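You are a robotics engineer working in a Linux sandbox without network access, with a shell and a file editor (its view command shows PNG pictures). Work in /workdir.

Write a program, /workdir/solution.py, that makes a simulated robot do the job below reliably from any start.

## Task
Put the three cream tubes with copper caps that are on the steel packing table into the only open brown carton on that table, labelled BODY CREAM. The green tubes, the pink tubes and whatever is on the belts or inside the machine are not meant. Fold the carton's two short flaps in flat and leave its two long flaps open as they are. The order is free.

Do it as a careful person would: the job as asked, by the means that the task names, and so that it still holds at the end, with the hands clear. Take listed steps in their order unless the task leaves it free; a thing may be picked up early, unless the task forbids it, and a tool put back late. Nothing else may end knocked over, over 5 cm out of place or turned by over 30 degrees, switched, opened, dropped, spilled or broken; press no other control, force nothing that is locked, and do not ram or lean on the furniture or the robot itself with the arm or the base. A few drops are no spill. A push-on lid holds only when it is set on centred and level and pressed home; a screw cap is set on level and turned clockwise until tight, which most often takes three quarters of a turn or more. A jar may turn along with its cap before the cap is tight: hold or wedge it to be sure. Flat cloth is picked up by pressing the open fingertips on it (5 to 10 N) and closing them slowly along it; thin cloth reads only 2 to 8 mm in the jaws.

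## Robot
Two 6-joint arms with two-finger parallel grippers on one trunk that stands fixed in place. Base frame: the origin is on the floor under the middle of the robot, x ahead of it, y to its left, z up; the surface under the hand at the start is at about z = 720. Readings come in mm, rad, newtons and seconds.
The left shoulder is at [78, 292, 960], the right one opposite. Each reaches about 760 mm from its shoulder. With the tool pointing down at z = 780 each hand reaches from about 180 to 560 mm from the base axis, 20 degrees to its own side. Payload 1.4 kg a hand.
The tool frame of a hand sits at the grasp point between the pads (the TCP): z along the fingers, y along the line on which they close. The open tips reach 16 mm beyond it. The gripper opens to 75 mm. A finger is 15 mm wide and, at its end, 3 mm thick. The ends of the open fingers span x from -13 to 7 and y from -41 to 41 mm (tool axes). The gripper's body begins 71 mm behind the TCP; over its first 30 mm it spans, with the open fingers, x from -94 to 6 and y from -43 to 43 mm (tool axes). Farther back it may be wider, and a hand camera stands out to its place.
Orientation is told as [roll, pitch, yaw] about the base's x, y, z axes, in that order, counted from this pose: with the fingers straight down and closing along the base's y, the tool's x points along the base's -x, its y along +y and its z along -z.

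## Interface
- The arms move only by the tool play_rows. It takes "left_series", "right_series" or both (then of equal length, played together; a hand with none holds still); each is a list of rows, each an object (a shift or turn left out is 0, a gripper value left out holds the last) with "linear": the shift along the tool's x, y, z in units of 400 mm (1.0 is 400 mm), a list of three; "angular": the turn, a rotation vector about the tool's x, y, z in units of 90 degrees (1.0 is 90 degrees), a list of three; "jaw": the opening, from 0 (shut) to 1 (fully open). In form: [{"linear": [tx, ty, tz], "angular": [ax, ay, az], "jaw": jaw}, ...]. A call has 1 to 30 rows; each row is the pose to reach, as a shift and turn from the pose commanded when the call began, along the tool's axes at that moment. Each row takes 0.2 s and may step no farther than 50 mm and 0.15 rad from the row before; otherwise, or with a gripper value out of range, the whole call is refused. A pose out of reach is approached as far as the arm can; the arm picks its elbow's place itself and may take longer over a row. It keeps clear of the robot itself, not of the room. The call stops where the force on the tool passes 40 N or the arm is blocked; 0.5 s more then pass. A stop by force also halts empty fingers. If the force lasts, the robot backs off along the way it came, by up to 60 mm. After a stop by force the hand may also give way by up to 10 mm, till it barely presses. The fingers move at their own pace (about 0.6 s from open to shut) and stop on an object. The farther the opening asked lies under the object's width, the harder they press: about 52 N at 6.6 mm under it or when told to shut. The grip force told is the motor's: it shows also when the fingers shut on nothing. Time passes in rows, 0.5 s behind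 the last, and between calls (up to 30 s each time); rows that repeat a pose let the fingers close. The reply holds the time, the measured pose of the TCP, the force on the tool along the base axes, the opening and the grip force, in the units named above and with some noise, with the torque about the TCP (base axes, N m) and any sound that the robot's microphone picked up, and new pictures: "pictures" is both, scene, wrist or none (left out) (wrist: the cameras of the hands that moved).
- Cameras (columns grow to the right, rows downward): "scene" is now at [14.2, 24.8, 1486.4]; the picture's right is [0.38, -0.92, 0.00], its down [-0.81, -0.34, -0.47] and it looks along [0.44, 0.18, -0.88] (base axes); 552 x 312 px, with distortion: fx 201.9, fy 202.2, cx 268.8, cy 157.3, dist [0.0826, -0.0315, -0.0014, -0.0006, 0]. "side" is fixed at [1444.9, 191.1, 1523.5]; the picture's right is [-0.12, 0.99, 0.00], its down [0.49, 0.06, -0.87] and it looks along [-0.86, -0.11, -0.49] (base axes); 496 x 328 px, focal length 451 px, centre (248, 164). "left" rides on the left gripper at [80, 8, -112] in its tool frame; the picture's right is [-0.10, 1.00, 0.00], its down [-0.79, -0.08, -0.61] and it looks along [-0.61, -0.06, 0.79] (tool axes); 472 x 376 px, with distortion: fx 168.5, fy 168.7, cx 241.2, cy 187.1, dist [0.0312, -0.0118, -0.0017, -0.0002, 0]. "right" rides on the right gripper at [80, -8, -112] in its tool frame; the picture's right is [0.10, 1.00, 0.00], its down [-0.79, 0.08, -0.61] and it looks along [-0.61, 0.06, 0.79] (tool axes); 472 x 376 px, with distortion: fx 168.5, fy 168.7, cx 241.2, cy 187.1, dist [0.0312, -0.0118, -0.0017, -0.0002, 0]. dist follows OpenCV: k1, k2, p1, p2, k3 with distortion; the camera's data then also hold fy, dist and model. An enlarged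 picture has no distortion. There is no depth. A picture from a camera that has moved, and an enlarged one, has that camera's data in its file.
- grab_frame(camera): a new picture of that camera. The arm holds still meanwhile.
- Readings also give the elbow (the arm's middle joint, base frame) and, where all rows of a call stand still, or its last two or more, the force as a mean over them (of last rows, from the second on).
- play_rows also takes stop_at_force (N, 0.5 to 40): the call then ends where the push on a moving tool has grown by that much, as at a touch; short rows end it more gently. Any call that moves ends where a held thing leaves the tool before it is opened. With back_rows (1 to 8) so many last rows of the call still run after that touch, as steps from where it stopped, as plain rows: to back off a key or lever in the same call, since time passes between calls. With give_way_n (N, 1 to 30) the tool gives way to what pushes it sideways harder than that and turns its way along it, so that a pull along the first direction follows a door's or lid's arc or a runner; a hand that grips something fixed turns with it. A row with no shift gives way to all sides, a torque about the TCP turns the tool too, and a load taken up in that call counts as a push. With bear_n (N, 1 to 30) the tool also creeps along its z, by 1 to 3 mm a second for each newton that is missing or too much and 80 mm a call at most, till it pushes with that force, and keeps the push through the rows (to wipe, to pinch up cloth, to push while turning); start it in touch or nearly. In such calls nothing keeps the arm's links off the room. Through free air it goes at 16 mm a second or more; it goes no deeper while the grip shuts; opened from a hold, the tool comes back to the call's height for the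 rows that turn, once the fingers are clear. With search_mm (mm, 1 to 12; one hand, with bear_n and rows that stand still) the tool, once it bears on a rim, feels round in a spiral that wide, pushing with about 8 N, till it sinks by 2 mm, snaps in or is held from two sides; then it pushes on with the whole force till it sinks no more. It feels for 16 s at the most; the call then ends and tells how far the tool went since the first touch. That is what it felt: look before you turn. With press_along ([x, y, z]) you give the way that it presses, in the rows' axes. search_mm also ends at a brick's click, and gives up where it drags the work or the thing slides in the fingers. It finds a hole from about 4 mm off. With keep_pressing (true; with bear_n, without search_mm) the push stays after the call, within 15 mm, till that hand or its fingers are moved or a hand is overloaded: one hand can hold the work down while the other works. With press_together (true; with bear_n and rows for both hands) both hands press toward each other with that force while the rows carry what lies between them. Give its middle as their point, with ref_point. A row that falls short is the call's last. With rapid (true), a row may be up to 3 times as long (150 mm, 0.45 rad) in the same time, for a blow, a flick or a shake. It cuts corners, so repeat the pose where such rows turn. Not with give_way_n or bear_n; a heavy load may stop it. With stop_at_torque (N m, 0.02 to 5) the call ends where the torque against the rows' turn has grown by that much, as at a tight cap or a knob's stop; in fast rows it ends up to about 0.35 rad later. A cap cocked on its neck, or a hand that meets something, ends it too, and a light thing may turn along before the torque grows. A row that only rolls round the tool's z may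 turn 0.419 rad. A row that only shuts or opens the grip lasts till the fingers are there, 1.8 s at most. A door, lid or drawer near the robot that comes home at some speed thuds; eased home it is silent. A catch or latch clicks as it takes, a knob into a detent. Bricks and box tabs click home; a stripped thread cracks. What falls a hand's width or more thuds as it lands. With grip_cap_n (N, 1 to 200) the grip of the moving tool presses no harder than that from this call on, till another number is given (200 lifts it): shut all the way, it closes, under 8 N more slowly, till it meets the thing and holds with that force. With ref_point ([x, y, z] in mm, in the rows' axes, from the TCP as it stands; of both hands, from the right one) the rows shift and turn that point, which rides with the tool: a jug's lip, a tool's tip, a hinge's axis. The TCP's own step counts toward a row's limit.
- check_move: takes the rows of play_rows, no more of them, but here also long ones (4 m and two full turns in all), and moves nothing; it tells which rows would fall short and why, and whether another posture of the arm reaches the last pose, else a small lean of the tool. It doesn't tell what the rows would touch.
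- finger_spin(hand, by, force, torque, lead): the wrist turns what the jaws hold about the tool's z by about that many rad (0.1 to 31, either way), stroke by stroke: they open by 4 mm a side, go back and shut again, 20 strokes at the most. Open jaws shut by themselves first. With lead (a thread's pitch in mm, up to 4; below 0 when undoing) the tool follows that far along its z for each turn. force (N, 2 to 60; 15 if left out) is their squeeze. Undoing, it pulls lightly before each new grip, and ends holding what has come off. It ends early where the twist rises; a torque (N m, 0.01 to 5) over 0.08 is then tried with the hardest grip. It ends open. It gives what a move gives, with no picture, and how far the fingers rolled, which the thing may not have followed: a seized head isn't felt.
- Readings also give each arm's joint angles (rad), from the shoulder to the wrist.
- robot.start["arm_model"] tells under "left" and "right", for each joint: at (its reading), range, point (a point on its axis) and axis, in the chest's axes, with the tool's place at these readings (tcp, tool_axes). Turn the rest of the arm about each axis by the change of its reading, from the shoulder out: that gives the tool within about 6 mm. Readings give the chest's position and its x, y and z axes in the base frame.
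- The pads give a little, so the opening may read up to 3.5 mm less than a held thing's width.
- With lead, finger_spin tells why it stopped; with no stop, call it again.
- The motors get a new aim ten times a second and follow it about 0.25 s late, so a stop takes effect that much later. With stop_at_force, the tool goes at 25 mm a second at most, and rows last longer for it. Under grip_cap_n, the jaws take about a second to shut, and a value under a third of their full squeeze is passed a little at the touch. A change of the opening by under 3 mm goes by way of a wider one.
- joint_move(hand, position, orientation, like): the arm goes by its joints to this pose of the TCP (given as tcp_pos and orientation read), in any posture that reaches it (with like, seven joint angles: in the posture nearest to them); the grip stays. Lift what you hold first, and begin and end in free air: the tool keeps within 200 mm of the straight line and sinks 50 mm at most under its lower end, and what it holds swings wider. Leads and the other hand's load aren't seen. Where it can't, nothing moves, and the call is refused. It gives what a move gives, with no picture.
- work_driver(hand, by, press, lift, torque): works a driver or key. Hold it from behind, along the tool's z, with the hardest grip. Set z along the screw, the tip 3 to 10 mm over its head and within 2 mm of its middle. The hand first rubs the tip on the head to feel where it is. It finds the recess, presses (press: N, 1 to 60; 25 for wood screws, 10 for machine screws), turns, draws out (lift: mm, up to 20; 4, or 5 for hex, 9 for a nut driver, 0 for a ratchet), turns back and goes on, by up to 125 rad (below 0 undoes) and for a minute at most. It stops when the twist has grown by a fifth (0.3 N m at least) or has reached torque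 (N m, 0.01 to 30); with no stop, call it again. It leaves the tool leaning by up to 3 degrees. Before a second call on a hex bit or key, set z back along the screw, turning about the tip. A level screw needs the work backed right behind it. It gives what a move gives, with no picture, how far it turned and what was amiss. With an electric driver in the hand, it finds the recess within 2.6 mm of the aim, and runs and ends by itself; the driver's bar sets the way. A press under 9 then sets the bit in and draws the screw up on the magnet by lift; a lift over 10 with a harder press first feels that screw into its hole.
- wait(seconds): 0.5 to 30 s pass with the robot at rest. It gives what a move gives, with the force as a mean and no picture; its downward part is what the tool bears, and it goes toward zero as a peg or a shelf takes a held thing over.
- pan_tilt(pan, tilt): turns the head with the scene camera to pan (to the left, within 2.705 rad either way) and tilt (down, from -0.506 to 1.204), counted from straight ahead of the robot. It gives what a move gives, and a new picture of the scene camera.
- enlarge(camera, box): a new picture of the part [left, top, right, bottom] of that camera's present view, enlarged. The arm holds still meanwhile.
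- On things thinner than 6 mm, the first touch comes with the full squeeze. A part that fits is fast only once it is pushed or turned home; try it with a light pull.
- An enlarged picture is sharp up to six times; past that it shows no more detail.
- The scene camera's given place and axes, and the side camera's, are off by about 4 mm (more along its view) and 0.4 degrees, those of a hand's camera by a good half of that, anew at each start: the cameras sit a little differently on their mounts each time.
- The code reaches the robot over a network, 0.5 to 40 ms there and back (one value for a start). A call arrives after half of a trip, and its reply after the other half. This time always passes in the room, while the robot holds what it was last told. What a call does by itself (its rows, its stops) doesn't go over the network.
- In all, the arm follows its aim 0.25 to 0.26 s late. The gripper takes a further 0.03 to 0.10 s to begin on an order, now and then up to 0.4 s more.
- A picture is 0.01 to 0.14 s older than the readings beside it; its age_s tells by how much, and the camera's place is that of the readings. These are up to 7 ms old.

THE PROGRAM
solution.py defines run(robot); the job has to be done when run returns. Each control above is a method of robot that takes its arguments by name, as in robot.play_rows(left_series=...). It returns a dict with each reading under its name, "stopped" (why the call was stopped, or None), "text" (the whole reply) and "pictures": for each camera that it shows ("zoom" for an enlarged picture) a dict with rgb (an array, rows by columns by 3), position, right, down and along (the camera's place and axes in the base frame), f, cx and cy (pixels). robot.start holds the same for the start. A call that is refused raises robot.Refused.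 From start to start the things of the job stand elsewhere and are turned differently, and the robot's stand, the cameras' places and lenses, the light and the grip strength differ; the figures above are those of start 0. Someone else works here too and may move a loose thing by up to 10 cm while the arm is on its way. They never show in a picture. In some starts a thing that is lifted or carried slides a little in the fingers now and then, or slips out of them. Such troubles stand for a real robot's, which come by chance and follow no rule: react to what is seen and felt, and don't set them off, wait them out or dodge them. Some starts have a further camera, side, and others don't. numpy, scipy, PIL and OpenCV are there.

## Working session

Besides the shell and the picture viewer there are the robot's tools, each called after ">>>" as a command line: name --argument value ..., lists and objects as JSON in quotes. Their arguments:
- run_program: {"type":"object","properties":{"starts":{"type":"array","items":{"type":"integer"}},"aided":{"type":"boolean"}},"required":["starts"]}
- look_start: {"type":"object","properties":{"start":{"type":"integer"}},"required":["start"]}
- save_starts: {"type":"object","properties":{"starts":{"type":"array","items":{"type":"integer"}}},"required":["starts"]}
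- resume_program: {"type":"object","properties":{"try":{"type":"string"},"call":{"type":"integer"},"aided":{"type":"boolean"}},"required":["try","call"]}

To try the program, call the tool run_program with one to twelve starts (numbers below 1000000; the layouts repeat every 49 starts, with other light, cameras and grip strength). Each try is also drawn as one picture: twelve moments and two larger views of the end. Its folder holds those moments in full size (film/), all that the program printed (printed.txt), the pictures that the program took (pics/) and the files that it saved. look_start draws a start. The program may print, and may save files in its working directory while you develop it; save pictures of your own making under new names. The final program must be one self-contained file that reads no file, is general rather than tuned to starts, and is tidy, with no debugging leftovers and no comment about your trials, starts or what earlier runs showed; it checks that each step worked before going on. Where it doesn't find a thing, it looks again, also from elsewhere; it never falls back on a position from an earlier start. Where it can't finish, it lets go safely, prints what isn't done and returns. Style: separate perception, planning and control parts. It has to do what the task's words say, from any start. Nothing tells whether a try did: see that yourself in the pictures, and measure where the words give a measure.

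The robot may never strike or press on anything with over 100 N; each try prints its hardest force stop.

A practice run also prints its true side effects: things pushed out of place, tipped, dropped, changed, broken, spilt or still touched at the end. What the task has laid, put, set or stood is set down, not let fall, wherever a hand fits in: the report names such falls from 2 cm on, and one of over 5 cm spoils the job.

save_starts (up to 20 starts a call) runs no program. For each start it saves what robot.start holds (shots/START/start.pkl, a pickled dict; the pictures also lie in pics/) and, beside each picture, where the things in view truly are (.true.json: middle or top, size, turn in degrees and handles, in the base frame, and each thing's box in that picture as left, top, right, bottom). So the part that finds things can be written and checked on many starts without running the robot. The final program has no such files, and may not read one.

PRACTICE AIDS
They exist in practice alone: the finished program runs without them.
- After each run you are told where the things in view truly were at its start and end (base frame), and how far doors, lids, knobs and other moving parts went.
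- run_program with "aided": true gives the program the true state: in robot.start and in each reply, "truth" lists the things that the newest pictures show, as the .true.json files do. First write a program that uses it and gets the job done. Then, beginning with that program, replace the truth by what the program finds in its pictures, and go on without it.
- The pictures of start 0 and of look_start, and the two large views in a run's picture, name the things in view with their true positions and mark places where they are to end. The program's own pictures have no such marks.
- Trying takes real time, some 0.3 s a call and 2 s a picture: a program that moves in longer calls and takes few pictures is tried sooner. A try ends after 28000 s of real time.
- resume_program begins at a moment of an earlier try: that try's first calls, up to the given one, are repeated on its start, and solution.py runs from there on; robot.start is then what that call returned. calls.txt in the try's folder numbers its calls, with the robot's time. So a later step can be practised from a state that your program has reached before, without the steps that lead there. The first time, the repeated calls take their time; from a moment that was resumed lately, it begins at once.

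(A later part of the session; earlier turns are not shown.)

```bash
cd /workdir && cat src/20_perception.py
```

```text
# ======================================================================================
# Perception: finding the carton and the tubes, and fitting their outlines to pictures
# ======================================================================================

CREAM, COPPER, BROWN = range(3)


def ramp(value, low, high):
    return np.clip((value - low) / (high - low), 0.0, 1.0)


def sample(image, pixels):
    """Reads an image between its pixels; 0 outside of it."""
    grid = np.clip(pixels, -9, 9999).astype(np.float32).reshape(-1, pixels.shape[-2], 2)
    return cv2.remap(image, grid, None, cv2.INTER_LINEAR).reshape(pixels.shape[:-1] + image.shape[2:])


class View:
    """A picture with its camera. A hand's camera is given with the tool's reading and the bias of it."""

    def __init__(self, picture, tool=None, bias=np.zeros(6)):
        left, _, right = np.linalg.svd(np.column_stack([picture["right"], picture["down"], picture["along"]]))
        camera = Pose(picture["position"], left @ right)
        self.carrier, self.bias = camera if tool is None else tool, bias
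        self.mount = self.carrier.inverse() @ camera
        self.focal = np.array([picture["f"], picture.get("fy", picture["f"])])
        self.centre, self.distortion = np.array([picture["cx"], picture["cy"]]), picture.get("dist", np.zeros(5))
        self._read_colours(np.asarray(picture["rgb"], np.float32))
        self.clear = np.ones(self.stuff.shape[:2], np.float32)

    @staticmethod
    def _tint(rgb, grey):
        """How much warmer each pixel is than steel of its brightness, with the washing out of highlights undone.

        The steel's own colour is fitted as a cast of the camera plus one of the light, which fades toward white."""
        level, warmth = rgb.mean(-1), rgb[..., 0] - rgb[..., 2]
        room = np.maximum(1 - level / max(1.03 * np.percentile(level, 99.8), 235.0), 0.03)
        casts = np.dstack([level, -250 * room * np.log(room)])
        known, seen, weight = casts[grey][::7], warmth[grey][::7], 1.0
        for _ in range(12):
            weighted = known * np.reshape(weight, (-1, 1))
            cast = np.linalg.solve(weighted.T @ known + 30 * len(known) ** 0.5 * np.eye(2) + np.eye(2), weighted.T @ seen)
            weight = 1 / (1 + ((seen - known @ cast) / 2) ** 2)
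        return (warmth - casts @ cast) / (3 * casts[..., 1] + 30)

    def _read_colours(self, rgb):
        """Balances the white on the steel, then rates each pixel as cream, copper and cardboard."""
        rgb = cv2.GaussianBlur(rgb, (0, 0), 0.7)
        shares = rgb / (rgb.sum(-1, keepdims=True) + 1e-3)
        grey = (rgb.min(-1) > 50) & (np.abs(shares[..., 0] - shares[..., 2]) < 0.06)
        tint = self._tint(rgb, grey)
        if grey.mean() > 0.08:
            rgb = rgb / (3 * np.median(shares[grey], axis=0))
        total = rgb.sum(-1) + 30
        warm, red = (rgb[..., 0] - rgb[..., 2]) / total, (rgb[..., 0] - rgb[..., 1]) / total
        self.brightness, self.warmth = total / 3, (rgb[..., 0] - rgb[..., 2] + 6) / (total - 20)
        self.stuff = np.dstack([ramp(tint, 0.022, 0.048) * ramp(warm, 0.2, 0.14) * ramp(total, 160, 280),
                                ramp(red, 0.14, 0.2) * ramp(warm - red, 0.0, 0.03),
                                ramp(warm, 0.1, 0.17)]).astype(np.float32)
        self.contrast = np.dstack([np.log(total + 30), 0.3 * np.arcsinh(tint / 0.07) * ramp(total, 60, 200),
                                   2.5 * red]).astype(np.float32)

    def camera(self, shift=0.0):
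        return self.carrier.moved(self.bias + shift) @ self.mount

    def project(self, points, shift=0.0):
        local = self.camera(shift).inward(points)
        ahead = local[..., :2] / np.maximum(local[..., 2:], 1.0)
        (k1, k2, p1, p2, k3), (x, y) = self.distortion, np.moveaxis(np.clip(ahead, -2, 2), -1, 0)
        r2 = np.minimum(x * x + y * y, 3.3)
        skew = np.stack([2 * p1 * x * y + p2 * (r2 + 2 * x * x), 2 * p2 * x * y + p1 * (r2 + 2 * y * y)], axis=-1)
        return self.centre + self.focal * (ahead * (1 + r2 * (k1 + r2 * (k2 + r2 * k3)))[..., None] + skew)

    def _silhouette(self, points, margin):
        mask = np.zeros(self.clear.shape, np.uint8)
        hull = cv2.convexHull(np.clip(self.project(points), -3000, 3000).round().astype(np.int32))
        cv2.fillConvexPoly(mask, hull, 1)
        return cv2.polylines(mask, [hull], True, 1, 2 * margin) > 0

    def hide_hand(self, opening):
        """Marks the dark pixels about where the camera's own hand must be as blocking the view."""
        tool = self.carrier.moved(self.bias)
        zone = np.any([self._silhouette(tool.outward(part), 6) for part in Hand.parts(opening)], axis=0)
        dark = self.brightness < np.where(self.stuff[..., BROWN] < 0.5, 110, 45)
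        self.clear[cv2.dilate((zone & dark).astype(np.uint8), np.ones((3, 3))) > 0] = 0

    def hide_held(self, hold):
        self.clear[self._silhouette((self.carrier.moved(self.bias) @ hold).outward(Tube.surface()), 4)] = 0

    def box_around(self, points, margin=1.15):
        pixels = self.project(points)
        middle, half = (pixels.max(0) + pixels.min(0)) / 2, margin * np.ptp(pixels, axis=0) / 2
        box = np.clip([middle - half, middle + half], 0, np.array(self.clear.shape[::-1]) - 1)
        return [int(round(value)) for value in box.ravel()]


@dataclass
class Outline:
    """Points on the visible edges of a model. locate gives their pixels for rows of parameters."""

    locate: object
    inward: np.ndarray
    stuff: np.ndarray

    def evidence(self, view, pixels, reach):
        """How well each place across each edge looks like that edge, and whether it is in view."""
        across = np.arange(-reach - 3, reach + 4)[:, None] * self.inward[:, None]
        along = np.arange(-2, 3)[:, None, None, None] * (self.inward[:, None, ::-1] * [1, -1])
        places = pixels[:, None] + across + along
        contrast, clear = sample(view.contrast, places).mean(0), sample(view.clear, places).min(0)
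        stuffs = sample(view.stuff, places).mean(0)
        stuff = stuffs[np.arange(len(pixels)), :, self.stuff]
        step = np.linalg.norm(contrast[:, 2:] - contrast[:, :-2], axis=-1)
        ridge = step[:, 2:-2] / np.maximum(np.maximum(step[:, :-4], step[:, 4:]), step[:, 2:-2] + 1e-6)
        edge = ramp(step[:, 2:-2], 0.03, 0.16) * ridge ** 2 * (0.75 + 0.25 * ramp(step[:, 2:-2], 0.1, 0.6))
        paler = ramp(contrast[:, 6:, 0] - contrast[:, :-6, 0], 0.04, 0.16) * (1 - stuffs[:, 6:, BROWN])
        own = np.maximum(stuff[:, 6:], 0.7 * paler * (self.stuff == CREAM)[:, None])
        own_ground = np.where(self.stuff == BROWN, 0.25, 0.65)[:, None] * stuff[:, :-6]
        seen = np.minimum(clear[:, 1:-5], clear[:, 5:-1]) > 0.99
        return edge * (0.2 + 0.8 * own) * (1 - own_ground), seen


@dataclass
class Fit:
    """Fitted parameters, their standard errors, and the share of the visible outline that the picture bears out."""

    x: np.ndarray
    error: np.ndarray
    support: float
    count: int


def fit_outline(view, trace, spread, reach):
    """Finds the parameters, expected within spread of 0, whose outline lies on the picture's edges.

    Many random starts slide down ever sharper blurs of the edge evidence; the best one is polished."""
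    spread = np.asarray(spread, float)
    eye, x, random = np.eye(len(spread)), np.zeros(len(spread)), np.random.default_rng(0)
    for reach, starts in ((reach, 160), (max(reach // 3, 5), 40), (4, 1), (3, 1)):
        outline = trace(x * spread)
        if len(outline.stuff) < 8:
            return Fit(x * spread, spread, 0.0, 0)
        pixels = outline.locate((x + 0.01 * np.vstack([0 * x, eye])) * spread)
        slope = dot(pixels[1:] - pixels[0], outline.inward).T / 0.01
        evidence, seen = outline.evidence(view, pixels[0], reach)
        offsets, index = np.arange(-reach, reach + 1), np.arange(len(slope))
        scatter = random.normal(size=(starts, len(x))) * np.linspace(0, 1.4, starts)[:, None]
        wide = np.sqrt(np.mean((scatter @ slope.T) ** 2, axis=1, keepdims=True))
        tries = x + scatter * np.minimum(1, 0.6 * reach / (wide + 1e-6))

        def lookup(table):
            at = np.clip((tries - x) @ slope.T + reach, 0, 2 * reach - 1e-6)
            low = at.astype(int)
            return table[index, low] + (at - low) * (table[index, low + 1] - table[index, low])

        for blur in np.repeat(np.geomspace(max(reach / 6, 1.2), 1.0, 5), 3):
            kernel = np.exp(-0.5 * ((offsets[:, None] - offsets) / blur) ** 2)
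            mass = (evidence * seen) @ kernel + 1e-9
            target = lookup((evidence * seen * offsets) @ kernel / mass) + slope @ x
            weight = lookup(mass ** 2 / (mass ** 2 + 0.5)) / (1.5 + blur) ** 2
            normal = np.swapaxes(slope * weight[..., None], 1, 2) @ slope + eye
            tries = np.linalg.solve(normal, ((weight * target) @ slope)[..., None])[..., 0]
        match = lookup(np.where(seen, np.minimum(mass / 1.3, 1), 0.3))
        best = np.argmax(match.sum(1) - 0.5 * np.sum(tries ** 2, axis=1))
        visible = lookup(seen.astype(float))[best] > 0.5
        x = tries[best]
    error = np.sqrt(np.diag(np.linalg.inv(normal[best]))) * spread
    return Fit(x * spread, error, match[best, visible].sum() / max(visible.sum(), 1), visible.sum())


# ---- the carton

class CartonModel:
    """The carton as eight plates: four flaps, and four walls that hang from the same hinges."""

    HALF_WIDTH = np.r_[Carton.HALF_FLAP, Carton.HINGE_OUT[::-1]]
    LENGTH = np.r_[[Carton.FLAP] * 4, Carton.HINGE_UP]

    @staticmethod
    def plates(x, y, heading, flaps):
        """The frames of the plates, along a new last axis."""
        carton = Carton(x, y, heading)
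        return Pose.stack([carton.flap_frame(side, flaps[..., side]) for side in range(4)]
                          + [carton.flap_frame(side, np.pi) for side in range(4)], axis=np.ndim(x))

    @classmethod
    def of(cls, carton):
        return cls.plates(carton.x, carton.y, carton.heading, carton.flaps)

    @classmethod
    def border(cls):
        """Points round the plates: their plate, their place in its frame, and the way into it."""
        rows = []
        for plate, (half, length) in enumerate(zip(cls.HALF_WIDTH, cls.LENGTH)):
            ends = ((length, -1, 11), (0, 1, 9)) if plate < 4 else ((length, -1, 5),)
            rows += [(plate, 0, y, z, 0, 0, way) for z, way, n in ends for y in np.linspace(6 - half, half - 6, n)]
            rows += [(plate, 0, way * half, z, 0, -way, 0) for way in (-1, 1)
                     for z in np.linspace(8, length - 6, 6 if plate < 4 else 3)]
        rows = np.array(rows)
        return rows[:, 0].astype(int), rows[:, 1:4], rows[:, 4:]

    @classmethod
    def hidden(cls, plates, eye, points):
        """Whether a plate stands between the eye and each point."""
        start, end = plates.inward(eye[None]), plates.inward(points)
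        share = start[..., 0] / (start[..., 0] - end[..., 0] + 1e-9)
        hit = start + share[..., None] * (end - start)
        return np.any((share > 0) & ((1 - share) * np.linalg.norm(points - eye, axis=-1) > 9)
                      & (np.abs(hit[..., 1]) < cls.HALF_WIDTH[:, None] + 2)
                      & (np.abs(2 * hit[..., 2] - cls.LENGTH[:, None]) < cls.LENGTH[:, None] + 4), axis=0)

    @classmethod
    def outline(cls, view, carton, x, flap=None):
        """All visible edges, or those that move with one flap.

        x changes the hand's bias (6), the carton's place and heading (3) and its flaps (4)."""
        def plates(x):
            return cls.plates(carton.x + x[..., 6], carton.y + x[..., 7], carton.heading + x[..., 8],
                              carton.flaps + x[..., 9:])

        plate, local, inward = cls.border()
        frames, camera = plates(x), view.camera(x[:6])
        local[:, 0] = Carton.BOARD / 2 * np.sign(frames.inward(camera.p[None])[plate, 0, 0])
        points = frames[plate].outward(np.stack([local, local + inward, local + np.cross([1, 0, 0], inward)], axis=1))
        pixels = view.project(points, x[:6])
        normal = unit(pixels[:, 2] - pixels[:, 0])[:, ::-1] * [1, -1]
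        normal *= np.sign(dot(normal, pixels[:, 1] - pixels[:, 0]))[:, None]
        keep = (~cls.hidden(frames, camera.p, points[:, 0]) & (flap is None or (plate == flap) & (local[:, 2] > 0))
                & (camera.inward(points[:, 0])[:, 2] > 25)
                & np.all(np.abs(pixels[:, 0] - view.centre) < np.array(view.clear.shape[::-1]) * 0.7, axis=1))

        def locate(x):
            return view.project(plates(x)[:, plate[keep]].outward(local[keep, None])[..., 0, :], x[:, :6])

        return Outline(locate, normal[keep], np.full(keep.sum(), BROWN))


def flap_evidence(view, carton, side, x):
    """How well each visible point on the moving edges of one flap lies on an edge in the picture."""
    outline = CartonModel.outline(view, carton, x, side)
    if len(outline.stuff) == 0:
        return np.zeros(0)
    evidence, seen = outline.evidence(view, outline.locate(x[None])[0], 2)
    return evidence.max(1)[seen[:, 2]]


def seek_flap(view, carton, side, x):
    """The flap's angle, if it is not where it was expected and the picture clearly shows it elsewhere."""
    present = flap_evidence(view, carton, side, x)
    if len(present) < 6 or present.mean() > 0.66:
        return None
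    best, needed = None, np.sum(present - 0.5) + 2.5
    for angle in np.radians(np.arange(-111, 121, 3)):
        evidence = flap_evidence(view, carton.with_flap(side, angle), side, x)
        score = np.sum(evidence - 0.5) - 1.5 * abs(angle - carton.flaps[side])
        if score > needed and np.sum(evidence - 0.62) > 0:
            best, needed = angle, score
    return best


def fit_carton(view, carton, bias_spread, pose_spread, flap_spread, reach, sought=()):
    """The carton as the picture shows it, and the fit, whose first six parameters correct the hand's bias.

    The sought flaps may stand anywhere in their hinge's range."""
    spread = np.r_[bias_spread, pose_spread, pose_spread, pose_spread / LEVER, np.broadcast_to(flap_spread, 4)]
    fit = fit_outline(view, lambda x: CartonModel.outline(view, carton, x), spread, reach)
    found = Carton(*(np.array([carton.x, carton.y, carton.heading]) + fit.x[6:9]), carton.flaps + fit.x[9:])
    expected = carton
    for side in sought if fit.support > 0.35 else ():
        angle = seek_flap(view, found, side, np.r_[fit.x[:6], np.zeros(7)])
        if angle is not None:
            carton = carton.with_flap(side, angle)
    if carton is not expected:
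        return fit_carton(view, carton, bias_spread, pose_spread, flap_spread, reach)
    return found, fit


def carton_candidates(view, like, count=6):
    """Places at which the open carton's flaps would lie on cardboard and be edged by something else."""
    x, y = np.meshgrid(np.arange(230, 760, 10.0), np.arange(-420, 480, 10.0))
    brown = cv2.GaussianBlur(view.stuff[..., BROWN], (0, 0), 1.5)
    edges = sum(np.linalg.norm(cv2.Sobel(view.contrast, -1, *way), axis=-1) for way in ((1, 0), (0, 1)))
    edges = cv2.GaussianBlur(ramp(edges, 0.3, 1.0), (0, 0), 2.0)
    middles = vector(x, y, TABLE_Z).reshape(-1, 3)
    ring = vector([60, -60, 0, 0], [0, 0, 60, -60], Carton.HEIGHT)
    middles = middles[sample(brown, view.project(middles[:, None] + ring)).mean(1) > 0.6]
    plate, local, inward = CartonModel.border()
    found = []
    for heading in like.heading + np.arange(-15, 15) * np.pi / 30 if len(middles) else ():
        frames = CartonModel.plates(0.0, 0.0, heading, like.flaps)[plate[plate < 4]]

        def read(image, inset):
            points = frames.outward((local + inset * inward)[plate < 4, None])[:, 0] - TABLE_Z * UP
            return sample(image, view.project(middles[:, None] + points)).mean(1)

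        score = read(brown, 8) - 0.6 * read(brown, -10) + 1.5 * read(edges, 0)
        found += [(score[i], *middles[i, :2], heading) for i in np.argsort(-score)[:count]]
    chosen = []
    for _, *pose in sorted(found, reverse=True):
        if all(np.hypot(pose[0] - other.x, pose[1] - other.y) > 25 or abs(wrap(2 * (pose[2] - other.heading))) > 0.45
               for other in chosen):
            chosen.append(Carton(*pose, like.flaps))
    return chosen[:count]


def carton_filling(view, carton):
    """The share of the carton's floor, as far as it is in view, that tubes cover."""
    x, y = np.meshgrid(*(np.arange(4 - half, half, 4.0) for half in Carton.HALF_INSIDE))
    points = carton.pose.outward(vector(x, y, Carton.FLOOR + 15).reshape(-1, 3))
    pixels = view.project(points)
    shown = ~CartonModel.hidden(CartonModel.of(carton), view.camera().p, points) & (sample(view.clear, pixels) > 0.99)
    return np.sum(sample(view.warmth, pixels)[shown] < 0.2) / max(shown.sum(), 1)


# ---- the tubes

class TubeModel:
    """The tube as two convex parts, whose silhouettes give its outline."""

    COSINE, SINE = np.cos(np.arange(24) * np.pi / 12), np.sin(np.arange(24) * np.pi / 12)
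    BODY = np.vstack([vector(-84.0, 28 * COSINE, 0.8 * SINE), vector(60.0, 18.4 * COSINE, 18.4 * SINE)])
    CAP = np.vstack([vector(63.0, 16.7 * COSINE, 16.7 * SINE), vector(84.3, 16.5 * COSINE, 16.5 * SINE)])

    @classmethod
    def outline(cls, view, pose_of, x, carton=None):
        """x begins with the change of the hand's bias; pose_of gives the tube's pose for rows of such parameters."""
        pose = pose_of(x[None])[0]
        eye = pose.inward(view.camera(x[:6]).p[None])[0]
        cap_in_front = eye[0] > Tube.SHOULDER
        corners = [view.project(pose.outward(part), x[:6]).astype(np.float32) for part in (cls.BODY, cls.CAP)]
        points, normals, stuff = [], [], []
        for kind, part, count in ((CREAM, cls.BODY, 56), (COPPER, cls.CAP, 28)):
            ring = cv2.convexHull(corners[kind], returnPoints=False)[:, 0]
            ring = np.r_[ring, ring[0]]
            sides = np.diff(corners[kind][ring], axis=0)
            run = np.r_[0, np.cumsum(np.linalg.norm(sides, axis=1))]
            at = np.interp((np.arange(count) + 0.5) / count * run[-1], run, np.arange(len(ring)))
            low, share = at.astype(int), (at % 1)[:, None]
            pixels = corners[kind][ring[low]] + share * sides[low]
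            other = cv2.convexHull(corners[1 - kind])
            inside = np.array([cv2.pointPolygonTest(other, pixel.tolist(), True) for pixel in pixels])
            keep = inside < -2.5 if (kind == CREAM) == cap_in_front else np.abs(inside) > (2.5 if kind == CREAM else -1)
            points.append((part[ring[low]] + share * (part[ring[low + 1]] - part[ring[low]]))[keep])
            normals.append(unit(sides[low])[keep, ::-1] * [-1, 1])
            stuff += [kind] * keep.sum()
        points, normals, stuff = np.vstack(points), np.vstack(normals), np.array(stuff, int)
        if carton:
            shown = ~CartonModel.hidden(CartonModel.of(carton), view.camera(x[:6]).p, pose.outward(points))
            points, normals, stuff = points[shown], normals[shown], stuff[shown]
        return Outline(lambda x: view.project(pose_of(x).outward(points), x[:, :6]), normals, stuff)


def fit_lying_tube(view, tube, carton, bias_spread, pose_spread, reach):
    """A tube on the table as the picture shows it, and the fit."""
    def pose_of(x):
        return Tube.lying(tube.p[0] + x[:, 6], tube.p[1] + x[:, 7], tube.heading() + x[:, 8])

    spread = np.r_[bias_spread, pose_spread, pose_spread, pose_spread / LEVER]
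    fit = fit_outline(view, lambda x: TubeModel.outline(view, pose_of, x, carton), spread, reach)
    return pose_of(fit.x[None])[0], fit


def fit_held_tube(view, hold):
    """The tube's pose in the tool frame. It has kept its place, shifted or swivelled between the fingertips.

    The freer explanations have to fit clearly better, as reflections and tubes behind it offer false edges."""
    grip = Pose(Grasp.PAD, np.eye(3))

    def hold_of(x):
        return grip.moved(x[:, 6:]) @ (grip.inverse() @ hold)

    def pose_of(x):
        return view.carrier.moved(view.bias) @ hold_of(x)

    fits = [(fit_outline(view, lambda x: TubeModel.outline(view, pose_of, x), np.r_[np.zeros(6), spread], reach), handicap)
            for spread, reach, handicap in (([2, 1.5, 1.5, 4, 2.5, 3], 8, 0.0), ([7, 2.5, 2.5, 12, 2.5, 8], 30, 0.13),
                                            ([7, 2.5, 5, 12, 14, 8], 30, 0.3))]
    fit, _ = max(fits, key=lambda pair: pair[0].support - pair[1])
    return hold_of(fit.x[None])[0], fit


def tube_candidates(view, carton, cell=5.0):
    """Tubes on the table, found by sliding a cream and copper footprint over the picture seen from above."""
    x, y = np.meshgrid(np.arange(120, 860, cell), np.arange(-700, 700, cell), indexing="ij")
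    ground = vector(x, y, TABLE_Z + 18)
    pixels = view.project(ground)
    seen = sample(view.clear, pixels) > 0.99
    if carton:
        covered = CartonModel.hidden(CartonModel.of(carton), view.camera().p, ground.reshape(-1, 3)).reshape(seen.shape)
        seen &= ~covered & ~carton.holds(ground, 6)
    stuff = sample(cv2.GaussianBlur(view.stuff, (0, 0), 1.0), pixels)
    cream, copper = (2 * stuff[..., CREAM] - 1) * seen, stuff[..., COPPER] * seen
    coloured, glow = np.minimum(stuff.sum(-1), 1) * seen, sample(view.contrast, pixels)[..., 0]
    patch = vector(*np.meshgrid(*[np.arange(-21, 22) * cell] * 2, indexing="ij"), 0)

    def mean(image, mask):
        return cv2.filter2D(image.astype(np.float32), -1, mask / mask.sum(), borderType=cv2.BORDER_CONSTANT)

    headings, scores = np.arange(36) * np.pi / 18, []
    for heading in headings:
        along, across, _ = np.moveaxis(patch @ about("z", heading), -1, 0)
        outside = np.maximum(np.abs(across) - Tube.section(along)[0], np.abs(along) - Tube.HALF_LENGTH)
        body, cap, around = (outside < -2) & (along < 58), (outside < -2) & (along > 63), (outside > 5) & (outside < 14)
        inner, outer = (mean(glow * seen, mask) / (mean(seen, mask) + 1e-3) for mask in (body, around))
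        paler = np.clip((inner - outer) / 0.25, -1, 1) * mean(seen, body) * (mean(seen, around) > 0.2)
        capped = np.minimum(6 * mean(copper, cap), 2 * mean(seen, cap)) - mean(seen, cap)
        scores.append(0.6 * mean(cream, body) + 0.4 * paler + 0.35 * capped - 0.6 * mean(coloured, around))
    best, score, tubes = np.argmax(scores, axis=0), np.max(scores, axis=0), []
    while score.max() > 0.58 and len(tubes) < 8:
        at = np.unravel_index(np.argmax(score), score.shape)
        tubes.append(Tube.lying(x[at], y[at], headings[best[at]]))
        score[Tube.distance(tubes[-1], ground) < 12] = 0
    return tubes


def find_tubes(view, carton, wanted):
    """The cream tubes with copper caps that lie on the table at wanted places, the surest first."""
    fits = [fit_lying_tube(view, tube, carton, np.zeros(6), 9.0, 12)
            for tube in tube_candidates(view, carton) if wanted(tube.p)]
    return distinct([tube for tube, fit in fits if fit.support > 0.65 and fit.count > 24])


def distinct(tubes):
    return [tube for i, tube in enumerate(tubes) if all(Tube.distance(other, tube.p[None]) > 5 for other in tubes[:i])]


def find_carton(view, like):
    """The open carton, wherever it stands; like gives its flaps and a heading within a quarter turn."""
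    fits = [fit_carton(view, carton, np.zeros(6), 7.0, 0.06, 10) for carton in carton_candidates(view, like)]
    carton, fit = max(fits, key=lambda pair: pair[1].support * np.sqrt(pair[1].count), default=(None, None))
    return carton if fit and fit.support > 0.5 else None


class Head:
    """The head camera, which overlooks the table while the arms are parked."""

    TILT = 1.0
    AREAS = ((-540.0, 560.0), (-700.0, 60.0), (-60.0, 700.0))

    def __init__(self, robot):
        self.robot, self.pan, self.overview = robot, None, None

    def _zoom(self, points, margin):
        reply = self.robot.enlarge(camera="scene", box=self.overview.box_around(points, margin))
        return View(reply["pictures"]["zoom"])

    def table_view(self, area):
        """Turns toward a strip of the table and enlarges it."""
        pan = 0.6 * np.arctan2(np.mean(area), 450)
        if pan != self.pan:
            self.pan, self.overview = pan, View(self.robot.pan_tilt(pan=pan, tilt=self.TILT)["pictures"]["scene"])
        return self._zoom(vector([260, 260, 800], [*area, np.mean(area)], [TABLE_Z, TABLE_Z, TABLE_Z + 100]), 1.0)

    def _measure_carton(self, guess):
        reach = vector([-150, 150, 0, 0], [0, 0, -130, 130], 170.0)
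        view = self._zoom(guess.pose.outward(np.vstack([reach, reach * [0.7, 0.7, 0]])), 1.15)
        carton, fit = fit_carton(view, guess, np.zeros(6), 6.0, 0.07, 16, sought=range(4))
        return carton if fit.support > 0.7 else None

    def locate_carton(self, view, known):
        """Measures the carton in a close view: where it last stood, else where the table view shows it."""
        carton = known and self._measure_carton(known)
        if not carton:
            guess = find_carton(view, known or Carton(0.0, 0.0, 0.0))
            carton = guess and self._measure_carton(guess)
        return carton
```

```bash
cd /workdir && cat src/30_planning.py
```

```text
# ======================================================================================
# Planning: reach, clearance and the paths for picking, placing and folding
# ======================================================================================

class Kinematics:
    """Closed-form kinematics of one arm: a yaw, three parallel pitch joints and a two-axis wrist."""

    STRETCH_MARGIN, JOINT_MARGIN = 10.0, 0.07
    KNUCKLE = np.array([(94, 30, 0), (94, 21, 21), (94, 21, -21), (94, 0, 30), (94, 0, -30), (65, 30, 0)], float)

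    def __init__(self, model, chest):
        used = [i for i, (low, high) in enumerate(model["range"]) if high > low]
        point, axis = np.array(model["point"])[used] + chest, unit(np.array(model["axis"])[used])
        self.low, self.high = np.array(model["range"])[used].T
        tool = Pose(np.array(model["tcp"]) + chest, np.array(model["tool_axes"]).T)
        wrist = point[5] + axis[5] * dot(point[4] - point[5], axis[5])
        self.wrist = tool.inward(wrist[None])[0]
        self.base = vector(point[0, 0], point[0, 1], point[1, 2])
        out = unit((wrist - self.base) * [1, 1, 0])
        side = np.cross(UP, out)
        chain = np.vstack([point[1:4], wrist]) - self.base
        self.shoulder = chain[0] @ out
        self.upper, self.fore, self.link = np.hypot(np.diff(chain @ out), np.diff(chain[:, 2]))
        knuckle = np.cross(tool.R[:, 2], side)
        self.sign = np.sign(dot(axis, np.array([UP, -side, -side, -side, knuckle, tool.R[:, 2]])))
        self.zero = np.array(model["at"])[used] - self.sign * self._solve(tool)[0]

    def covers(self, point):
        return np.linalg.norm((point - self.base)[:2]) < 740

    def _solve(self, tool):
        wrist = tool.p + tool.R @ self.wrist - self.base
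        azimuth = np.arctan2(wrist[..., 1], wrist[..., 0])
        out = vector(np.cos(azimuth), np.sin(azimuth), 0)
        side, along = np.cross(UP, out), tool.R[..., 2]
        link = np.arctan2(dot(along, out), -along[..., 2]) - np.pi / 2
        r = dot(wrist, out) - self.shoulder - self.link * np.cos(link)
        z = wrist[..., 2] - self.link * np.sin(link)
        span = np.hypot(r, z)
        bend = np.arccos(np.clip((span ** 2 - self.upper ** 2 - self.fore ** 2) / (2 * self.upper * self.fore), -1, 1))
        upper = np.arctan2(z, r) + np.arctan2(self.fore * np.sin(bend), self.upper + self.fore * np.cos(bend))
        knuckle = unit(np.cross(along, side))
        roll = np.arctan2(dot(tool.R[..., 1], knuckle), -dot(tool.R[..., 0], knuckle))
        swing = np.arcsin(np.clip(dot(along, side), -1, 1))
        return np.stack([azimuth, upper, -bend, link - upper + bend, swing, roll], axis=-1), span, knuckle

    def joints(self, tool):
        middle = (self.low + self.high) / 2
        return middle + wrap(self.zero + self.sign * self._solve(tool)[0] - middle)

    def tool(self, joints):
        azimuth, upper, bend, link, swing, roll = np.moveaxis((joints - self.zero) * self.sign, -1, 0)
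        pitch = np.cumsum([upper, bend, link], axis=0)
        lengths = np.array([self.upper, self.fore, self.link])
        r, z = self.shoulder + np.tensordot(lengths, np.cos(pitch), 1), np.tensordot(lengths, np.sin(pitch), 1)
        R = about("z", azimuth) @ about("y", -pitch[2] - np.pi / 2) @ about("x", swing) @ TOOL_DOWN @ about("z", roll)
        return Pose(self.base + vector(r * np.cos(azimuth), r * np.sin(azimuth), z) - R @ self.wrist, R)

    def shortfall(self, tool, spare=0.0):
        """By how much (mm) each pose overstretches the arm or passes a joint's end."""
        joints, room = self.joints(tool), self.JOINT_MARGIN
        stretch = self._solve(tool)[1] + self.STRETCH_MARGIN + spare - (self.upper + self.fore)
        ends = 2 * LEVER * np.maximum(self.low + room - joints, joints - self.high + room)
        return excess(np.concatenate([stretch[..., None], ends], axis=-1))

    def knuckle_points(self, tool):
        """The lower rim of the motor that stands out from the wrist, away from the shoulder."""
        knuckle, along = self._solve(tool)[2], tool.R[..., 2]
        frame = Pose(tool.p + tool.R @ self.wrist, np.stack([knuckle, along, np.cross(knuckle, along)], axis=-1))
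        return frame.outward(self.KNUCKLE)


@dataclass
class Slot:
    """A tube's place in the carton: so far beside its middle and above its floor, with the cap toward this end."""

    lane: float
    lift: float
    cap_end: int


@dataclass
class Scene:
    """What is known of the table: the carton, the tubes that are still out and the slots of the packed ones."""

    carton: Carton
    loose: list
    packed: list

    def slot(self, lane, cap_end):
        """The slot in a lane, on top of what lies there. Tubes nest better with their caps at opposite ends."""
        lifts = [0.0]
        for other in self.packed:
            wide, high = (37.0, 37.0) if other.cap_end == cap_end else (48.0, 21.0)
            if abs(lane - other.lane) < wide:
                lifts.append(other.lift + high * np.sqrt(1 - ((lane - other.lane) / wide) ** 2))
        return Slot(lane, max(lifts), cap_end)

    def slot_under(self, tube):
        local = self.carton.pose.inverse() @ tube
        return self.slot(local.p[1], int(local.R[0, 0] < 0))

    def free_slots(self):
        """The lowest slots. The first two tubes go along the walls, to leave room."""
        lanes = (-34.0, 34.0) if len(self.packed) < 2 else (-34.0, 0.0, 34.0)
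        slots = [self.slot(lane, cap_end) for lane in lanes for cap_end in (0, 1)]
        return [slot for slot in slots if slot.lift < min(other.lift for other in slots) + 18]


@dataclass
class Grasp:
    """A way to take a tube: where along it, with the camera toward its cap or flipped, and how tilted."""

    flipped: bool
    place: float
    pitch: float
    tilt: float

    PAD = np.array([-2.0, 0.0, 4.0])  # where the tube's axis passes between the fingers
    OPENING, RELEASE = 60.0, 53.0

    def tool(self, tube):
        R = (about("z", tube.heading()) @ about("x", self.tilt) @ about("y", self.pitch)
             @ about("z", np.pi * self.flipped) @ np.diag([1.0, -1.0, -1.0]))
        return Pose(tube.p + np.multiply.outer(self.place, tube.R[:, 0]) - R @ self.PAD, R)


@dataclass
class Transfer:
    """A plan for one tube: how to take it, where to lay it, and how it is shifted and turned on its way down."""

    cost: float
    tube: Pose
    grasp: Grasp
    slot: Slot
    steps: np.ndarray


@dataclass
class Swing:
    """A plan to push one flap: the hand's orientation at some of its angles, and the place along its edge."""

    cost: float
    side: int
    way: int
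    angles: np.ndarray
    orientations: np.ndarray
    offset: float

    def orientation(self, angle):
        index = np.interp(self.way * angle, self.way * self.angles, np.arange(len(self.angles)))
        low = min(int(index), len(self.angles) - 2)
        turn = turn_of(self.orientations[low + 1] @ self.orientations[low].T)
        return rotation((index - low) * turn) @ self.orientations[low]


class Planner:
    """Plans for one arm. Poses are true ones; bias tells how far they lie from the arm's readings."""

    SAFE_Z = 915.0  # above flaps and everything else that stands on the table
    ENTRY_HEIGHT, HOVER_HEIGHT = 125.0, 195.0
    DECK_FRONT, DECK_TOP, FOOT_RADIUS = 174.0, 886.0, 90.0
    BACK_OFF = (0.0, 38.0, 95.0)
    TUBE_SURFACE = Tube.surface()

    def __init__(self, kinematics, bias, scene):
        self.kinematics, self.bias, self.scene, self.carton = kinematics, bias, scene, scene.carton

    # ---- terms that all plans share

    def _reach(self, tool, spare=0.0):
        return 3 * self.kinematics.shortfall(tool.moved(-self.bias), spare)

    def _hand(self, tool, opening):
        return np.concatenate([tool.outward(Hand.outline(opening)), self.kinematics.knuckle_points(tool)], axis=-2)

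    def _crowding(self, points, gap, sides=range(4)):
        """How far the points come within gap of the carton, or too near the robot's deck and the arm's foot."""
        deck = np.minimum(self.DECK_FRONT - points[..., 0], self.DECK_TOP - points[..., 2])
        foot = self.FOOT_RADIUS - np.linalg.norm((points - self.kinematics.base)[..., :2], axis=-1)
        return flat(4 * excess(np.maximum(deck, foot)),
                    *(excess(gap - self.carton.side_distance(side, points)) for side in sides if self.carton))

    def _other_tubes(self, points, gap, tube=None):
        others = [other for other in self.scene.loose if tube is None or np.linalg.norm(other.p - tube.p) > 20]
        return flat(points[..., :0], *(excess(gap - Tube.distance(other, points)) for other in others))

    # ---- travel

    def route(self, start, goal, opening, hold=None):
        """Poses from start to goal that keep above the things on the table."""
        ends = Pose.stack([start, goal]).moved(-self.bias)
        first, last = self.kinematics.joints(ends)
        share = np.array([0.03, 0.25, 0.5, 0.75, 0.97])[:, None]
        guess = self.kinematics.tool(first + share * (last - first)).moved(self.bias)

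        def outline(tool):
            hand = self._hand(tool, opening)
            return hand if hold is None else np.concatenate([hand, (tool @ hold).outward(self.TUBE_SURFACE)], -2)

        guess = guess.shifted(np.outer(excess(self.SAFE_Z - outline(guess)[..., 2].min(-1)), UP))

        def residuals(x):
            keys = guess.moved(x.reshape(len(x), -1, 6))
            chain = Pose.stack([start] + [keys[:, i] for i in range(len(guess))] + [goal], axis=1)
            between = chain[:, :-1].toward(chain[:, 1:], 0.5)
            return flat(self._reach(keys), self._reach(between), 0.05 * x,
                        0.4 * self._crowding(outline(keys), 22), 0.4 * self._crowding(outline(between), 18),
                        0.5 * excess(self.SAFE_Z - 45 - outline(keys[:, 1:-1])[..., 2].min(-1)))

        keys = guess.moved(minimise(residuals, np.zeros(6 * len(guess)), 15)[0].reshape(-1, 6))
        return [keys[i] for i in range(len(keys))] + [goal]

    def lookout(self, point):
        """A pose in free air from which the hand's camera sees a point on the table clear of the fingers."""
        way = point - self.kinematics.base
        guess = Pose(vector(point[0], point[1], self.SAFE_Z + 60), about("z", np.arctan2(way[1], way[0])) @ TOOL_DOWN)

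        def residuals(x):
            tool = guess.moved(x)
            sight = tool.inward(point[None])[:, 0] - Hand.CAMERA
            return flat(self._reach(tool), excess(self.SAFE_Z - self._hand(tool, Hand.FULL_OPENING)[..., 2]), 0.1 * x,
                        0.5 * (sight[:, :2] - np.outer(sight[:, 2], [-0.25, 0.0])))

        return guess.moved(minimise(residuals, np.zeros(6))[0])

    # ---- picking

    def _approach_guess(self, tool):
        """The grasp and the two poses before it, from which the camera looks at the tube."""
        back = unit(UP - tool.R[..., 2])
        return Pose.stack([tool.shifted(distance * back) for distance in self.BACK_OFF], axis=tool.p.ndim - 1)

    def _grasp_terms(self, tube, flipped, x):
        tool = Grasp(flipped, x[:, 0], x[:, 1] / LEVER, x[:, 2] / LEVER).tool(tube)
        approach = self._approach_guess(tool)[:, :2]
        hand = self._hand(approach, Grasp.OPENING)
        return tool, flat(self._reach(approach), self._crowding(hand, 14), self._other_tubes(hand, 4, tube),
                          0.5 * excess(TABLE_Z - 2 - hand[..., 2]), 0.08 * (x[:, 0] - 30), excess(x[:, 0] - 42),
                          excess(-15 - x[:, 0]), 0.05 * x[:, 1], 0.08 * x[:, 2], excess(np.abs(x[:, 2]) - 50))

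    def approach(self, tube, grasp):
        """Tool poses for the far look, the near look and the grasp."""
        guess = self._approach_guess(grasp.tool(tube))

        def poses(x):
            return guess.moved(np.concatenate([np.zeros((len(x), 6)), x], axis=1).reshape(len(x), 3, 6))

        def residuals(x):
            keys = poses(x)[:, 1:]
            hand = self._hand(keys, Grasp.OPENING)
            lifted = (keys @ (guess[0].inverse() @ tube)).outward(self.TUBE_SURFACE)
            return flat(self._reach(keys), self._crowding(hand, 18), 0.5 * self._crowding(lifted, 12),
                        x * np.repeat([0.6, 0.2, 0.15, 0.1], 3))

        keys = poses(minimise(residuals, np.zeros(12), 15)[0][None])[0]
        return keys[2], keys[1], keys[0]

    # ---- placing

    def _descent_guess(self, slot, heights):
        rest = self.carton.pose @ Tube.lying(0.0, slot.lane, np.pi * slot.cap_end, Carton.FLOOR)
        return rest.shifted(np.outer([slot.lift, *heights], UP))

    def _pile_cost(self, tube):
        """Grows with the height at which a tube laid here would meet those that are packed."""
        return (0.2 * (self.scene.slot_under(tube).lift - min(slot.lift for slot in self.scene.free_slots()))) ** 2

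    def _descent_terms(self, guess, hold, x):
        """Terms for the tube's poses from its place on the carton's floor upward."""
        x = x.reshape(len(x), -1, 6)
        keys = guess.moved(x)
        along = np.r_[np.linspace(0, 1, 8), 1.33, 1.67, 2.0]
        along = along[along <= len(guess) - 1]
        low = np.minimum(along.astype(int), len(guess) - 2)
        chain = keys[:, low].toward(keys[:, low + 1], along - low)
        tool = chain @ hold.inverse()
        hand, tube = self._hand(tool, Grasp.RELEASE), chain.outward(self.TUBE_SURFACE)
        gap = np.interp(tube[..., 2], [Carton.RIM_Z, Carton.RIM_Z + 40], [7, 16])
        drop, sideways = x[:, 0, 2], x[:, 0, :3] @ self.carton.pose.R[:, 1]
        return flat(self._reach(tool), 0.7 * self._crowding(hand, 9), 0.45 * self._crowding(tube, gap),
                    excess(Carton.FLOOR_Z - tube[:, 0, :, 2]), excess(Carton.FLOOR_Z - hand[:, 0, :, 2]),
                    0.25 * drop, 0.6 * excess(drop - 10), 0.5 * x[:, 1:, 2], 0.15 * sideways,
                    0.03 * x[:, :, 3:], 0.04 * np.diff(x, axis=1))

    def _transfer(self, tube, slot, flipped, pitch):
        """Chooses the grasp together with the way into the carton that it leaves."""
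        guess = self._descent_guess(slot, [self.ENTRY_HEIGHT])

        def residuals(x):
            tool, terms = self._grasp_terms(tube, flipped, x[:, :3])
            hold = Pose.stack([tool.inverse() @ tube], axis=1)
            return flat(terms, self._descent_terms(guess, hold, x[:, 3:]))

        x, cost = minimise(residuals, np.r_[5.0 if flipped else 35.0, LEVER * pitch, np.zeros(13)])
        grasp = Grasp(flipped, x[0], x[1] / LEVER, x[2] / LEVER)
        return Transfer(cost + self._pile_cost(guess[0].moved(x[3:9])), tube, grasp, slot, x[3:].reshape(2, 6))

    def transfer(self, tube):
        """The cheapest way found to bring a tube into the carton."""
        plans = [self._transfer(tube, slot, flipped, 0.0) for slot in self.scene.free_slots() for flipped in (False, True)]
        plans.sort(key=lambda plan: plan.cost)
        if plans[0].cost > 25:
            plans += [self._transfer(tube, plan.slot, plan.grasp.flipped, pitch)
                      for plan in plans[:3] for pitch in (-0.35, 0.35)]
        return min(plans, key=lambda plan: plan.cost)

    def descent(self, hold, slot, steps):
        """Cost and tool poses for a held tube: above the flaps, just above the rim, and set down.

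        It begins with the planned steps, and tries the tube level and pitched if they no longer fit."""
        guess, tries = self._descent_guess(slot, [self.ENTRY_HEIGHT, self.HOVER_HEIGHT]), []
        pitched = np.r_[0, 0, 15, 25 * self.carton.pose.R[:, 1]]
        for start in (steps[[0, 1, 1]], np.zeros(6), pitched, pitched * [1, 1, 1, -1, -1, -1]):
            x, cost = minimise(lambda x: self._descent_terms(guess, hold, x), np.broadcast_to(start, (3, 6)).ravel(), 60)
            tries.append((cost + self._pile_cost(guess[0].moved(x[:6])), guess.moved(x.reshape(3, 6)) @ hold.inverse()))
            if cost < 40:
                break
        cost, tool = min(tries, key=lambda pair: pair[0])
        return cost, tool[2], tool[1], tool[0]

    def set_down(self, hold, origin):
        """Tool poses high over and on a free spot of the table, near where the held tube came from."""
        def poses(x):
            tube = Tube.lying(origin.p[0] + x[:, 0], origin.p[1] + x[:, 1], origin.heading() + x[:, 2] / LEVER)
            return Pose.stack([tube.shifted(height * UP) for height in (100.0, 0.0)], axis=1)

        def residuals(x):
            tool = poses(x) @ hold.inverse()
            points = np.concatenate([self._hand(tool, Grasp.RELEASE), poses(x).outward(self.TUBE_SURFACE)], axis=-2)
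            return flat(self._reach(tool), self._crowding(points, 25), self._other_tubes(points, 25), 0.2 * x)

        tool = poses(minimise(residuals, np.zeros(3))[0][None])[0] @ hold.inverse()
        return tool[0], tool[1]

    # ---- flaps

    FINGER_EDGES = np.array([[0, 0.2, -1], [0, -0.2, -1], [-0.95, 0.2, -1], [-0.95, -0.2, -1]])
    FINGERTIP = np.array([[x, y, 16.0] for x in (-4, 8) for y in (-3, 3)])

    def flap_contact(self, side, way, angle, R, offset):
        """The tool pose in which the shut fingers push a flap that stands at this angle.

        way is +1 to fold it in and -1 to open it. The fingertip lies on the flap's face where it can; else
        the finger's flank lies across the free edge. Also returns the angle by which the tip then stands
        off the face, and the direction that leads out of the contact."""
        frame = self.carton.flap_frame(side, angle)
        face, hinge, edge = way * frame.R[..., 0], frame.R[..., 1], frame.R[..., 2]
        flanks = self.FINGER_EDGES @ np.swapaxes(R, -1, -2)
        stand_off = excess(np.arctan2(-dot(flanks, face[..., None, :]), dot(flanks, edge[..., None, :])).max(-1))
        sine, cosine = np.sin(stand_off)[..., None], np.cos(stand_off)[..., None]
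        overlap = 16 + 12 * sine ** 2
        touch = (frame.p + np.asarray(offset)[..., None] * hinge + (Carton.FLAP - overlap * cosine) * edge
                 + (Carton.BOARD / 2 + overlap * sine) * face)
        normal = cosine * face + sine * edge
        corners = (self.FINGERTIP - Hand.TIP) @ np.swapaxes(R, -1, -2)
        middle = touch - dot(corners, normal[..., None, :]).min(-1)[..., None] * normal
        return Pose(middle - R @ Hand.TIP, R), stand_off, normal

    @staticmethod
    def _lead_in(contact, normal):
        """The poses before a first contact: fingers drawn back, then beside the flap."""
        beside = contact.shifted(14 * normal)
        return beside.shifted(-40 * contact.R[..., 2]), beside

    def _swing(self, side, way, angles, guess, offset, stiffness):
        """Improves on the guessed orientations of the hand; stiffness holds the first of them near its guess."""
        frames = self.carton.flap_frame(side, angles)
        others = [other for other in range(4) if other != side]

        def orientations(x):
            return rotation(x[:, 1:].reshape(len(x), -1, 3) / LEVER) @ guess

        def residuals(x):
            R = orientations(x)
            tool, stand_off, normal = self.flap_contact(side, way, angles, R, x[:, :1])
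            poses = Pose.stack([*self._lead_in(tool[:, 0], normal[:, 0]), *(tool[:, i] for i in range(len(angles))),
                                tool[:, -1].shifted(30 * normal[:, -1])], axis=1)
            hand = self._hand(poses, 0.0)
            far = np.linalg.norm(hand - poses.p[..., None, :], axis=-1) > 40
            on_flap = np.abs(frames.inward(hand[:, 2:-1]) - [0, 0, Carton.FLAP / 2])
            plate = np.linalg.norm(excess(on_flap - [0, Carton.HALF_FLAP[side], Carton.FLAP / 2]), axis=-1)
            wall = self.carton.side_distance(side, hand, np.pi)
            return flat(0.6 * self._reach(poses), 0.12 * self._reach(tool[:, -1], 16.0),
                        0.6 * self._crowding(hand, 18, others), self._other_tubes(hand, 15),
                        0.6 * excess(12 - plate) * far[:, 2:-1], 0.6 * excess(12 - wall), 3 * stand_off,
                        15 * excess(stand_off - np.radians(45)), 0.05 * x[:, 0], excess(np.abs(x[:, 0]) - 38),
                        7 * np.diff(R, axis=1), 0.01 * x[:, 1:], stiffness * x[:, 1:4], 5 * R[:, -1, :2, 2])

        x, cost = minimise(residuals, np.r_[offset, np.zeros(3 * len(angles))])
        return Swing(cost, side, way, angles, orientations(x[None])[0], x[0])

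    def _swing_angles(self, side, target):
        now = self.carton.flaps[side]
        return np.linspace(now, target, int(abs(target - now) / np.radians(25)) + 2)

    def swing(self, side, target):
        """The cheapest way found to push a flap to the target angle."""
        angles = self._swing_angles(side, target)
        to_edge = self.carton.flap_frame(side, angles[0]).outward(Carton.FLAP * UP[None])[0] - self.kinematics.base
        azimuth, lean = np.arctan2(to_edge[1], to_edge[0]), np.interp(np.hypot(*to_edge[:2]), [400, 660], [0.1, 0.7])
        guesses = about("z", azimuth) @ about("y", -lean) @ about("z", np.array([-1.4, 0.0, 1.4])) @ TOOL_DOWN
        return min((self._swing(side, 1 if target > angles[0] else -1, angles, guess, 0.0, 0.0) for guess in guesses),
                   key=lambda plan: plan.cost)

    def adapt_swing(self, swing):
        """The same swing for the present bias of the hand and angle of the flap."""
        angles = self._swing_angles(swing.side, swing.angles[-1])
        guess = np.array([swing.orientation(angle) for angle in angles])
        return self._swing(swing.side, swing.way, angles, guess, swing.offset, 0.1)

    def swing_contact(self, swing, angle):
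        """The tool pose of a planned swing at any flap angle, and the direction out of the contact."""
        tool, _, normal = self.flap_contact(swing.side, swing.way, angle, swing.orientation(angle), swing.offset)
        return tool, normal

    def swing_path(self, swing, first, last):
        angles = np.linspace(first, last, int(abs(last - first) / 0.14) + 2)
        return [self.swing_contact(swing, angle)[0] for angle in angles]

    def swing_lead_in(self, swing):
        return self._lead_in(*self.swing_contact(swing, self.carton.flaps[swing.side]))


def plan_transfer(arms, scene):
    """The easiest transfer, with its arm. Hard ones come last, when the hand need not go so deep."""
    return min(((arm.planner(scene).transfer(tube), arm) for tube in scene.loose for arm in arms
                if arm.kinematics.covers(tube.p)), key=lambda pair: pair[0].cost)


def plan_swing(arms, scene, side, target):
    return min(((arm.planner(scene).swing(side, target), arm) for arm in arms), key=lambda pair: pair[0].cost)
```

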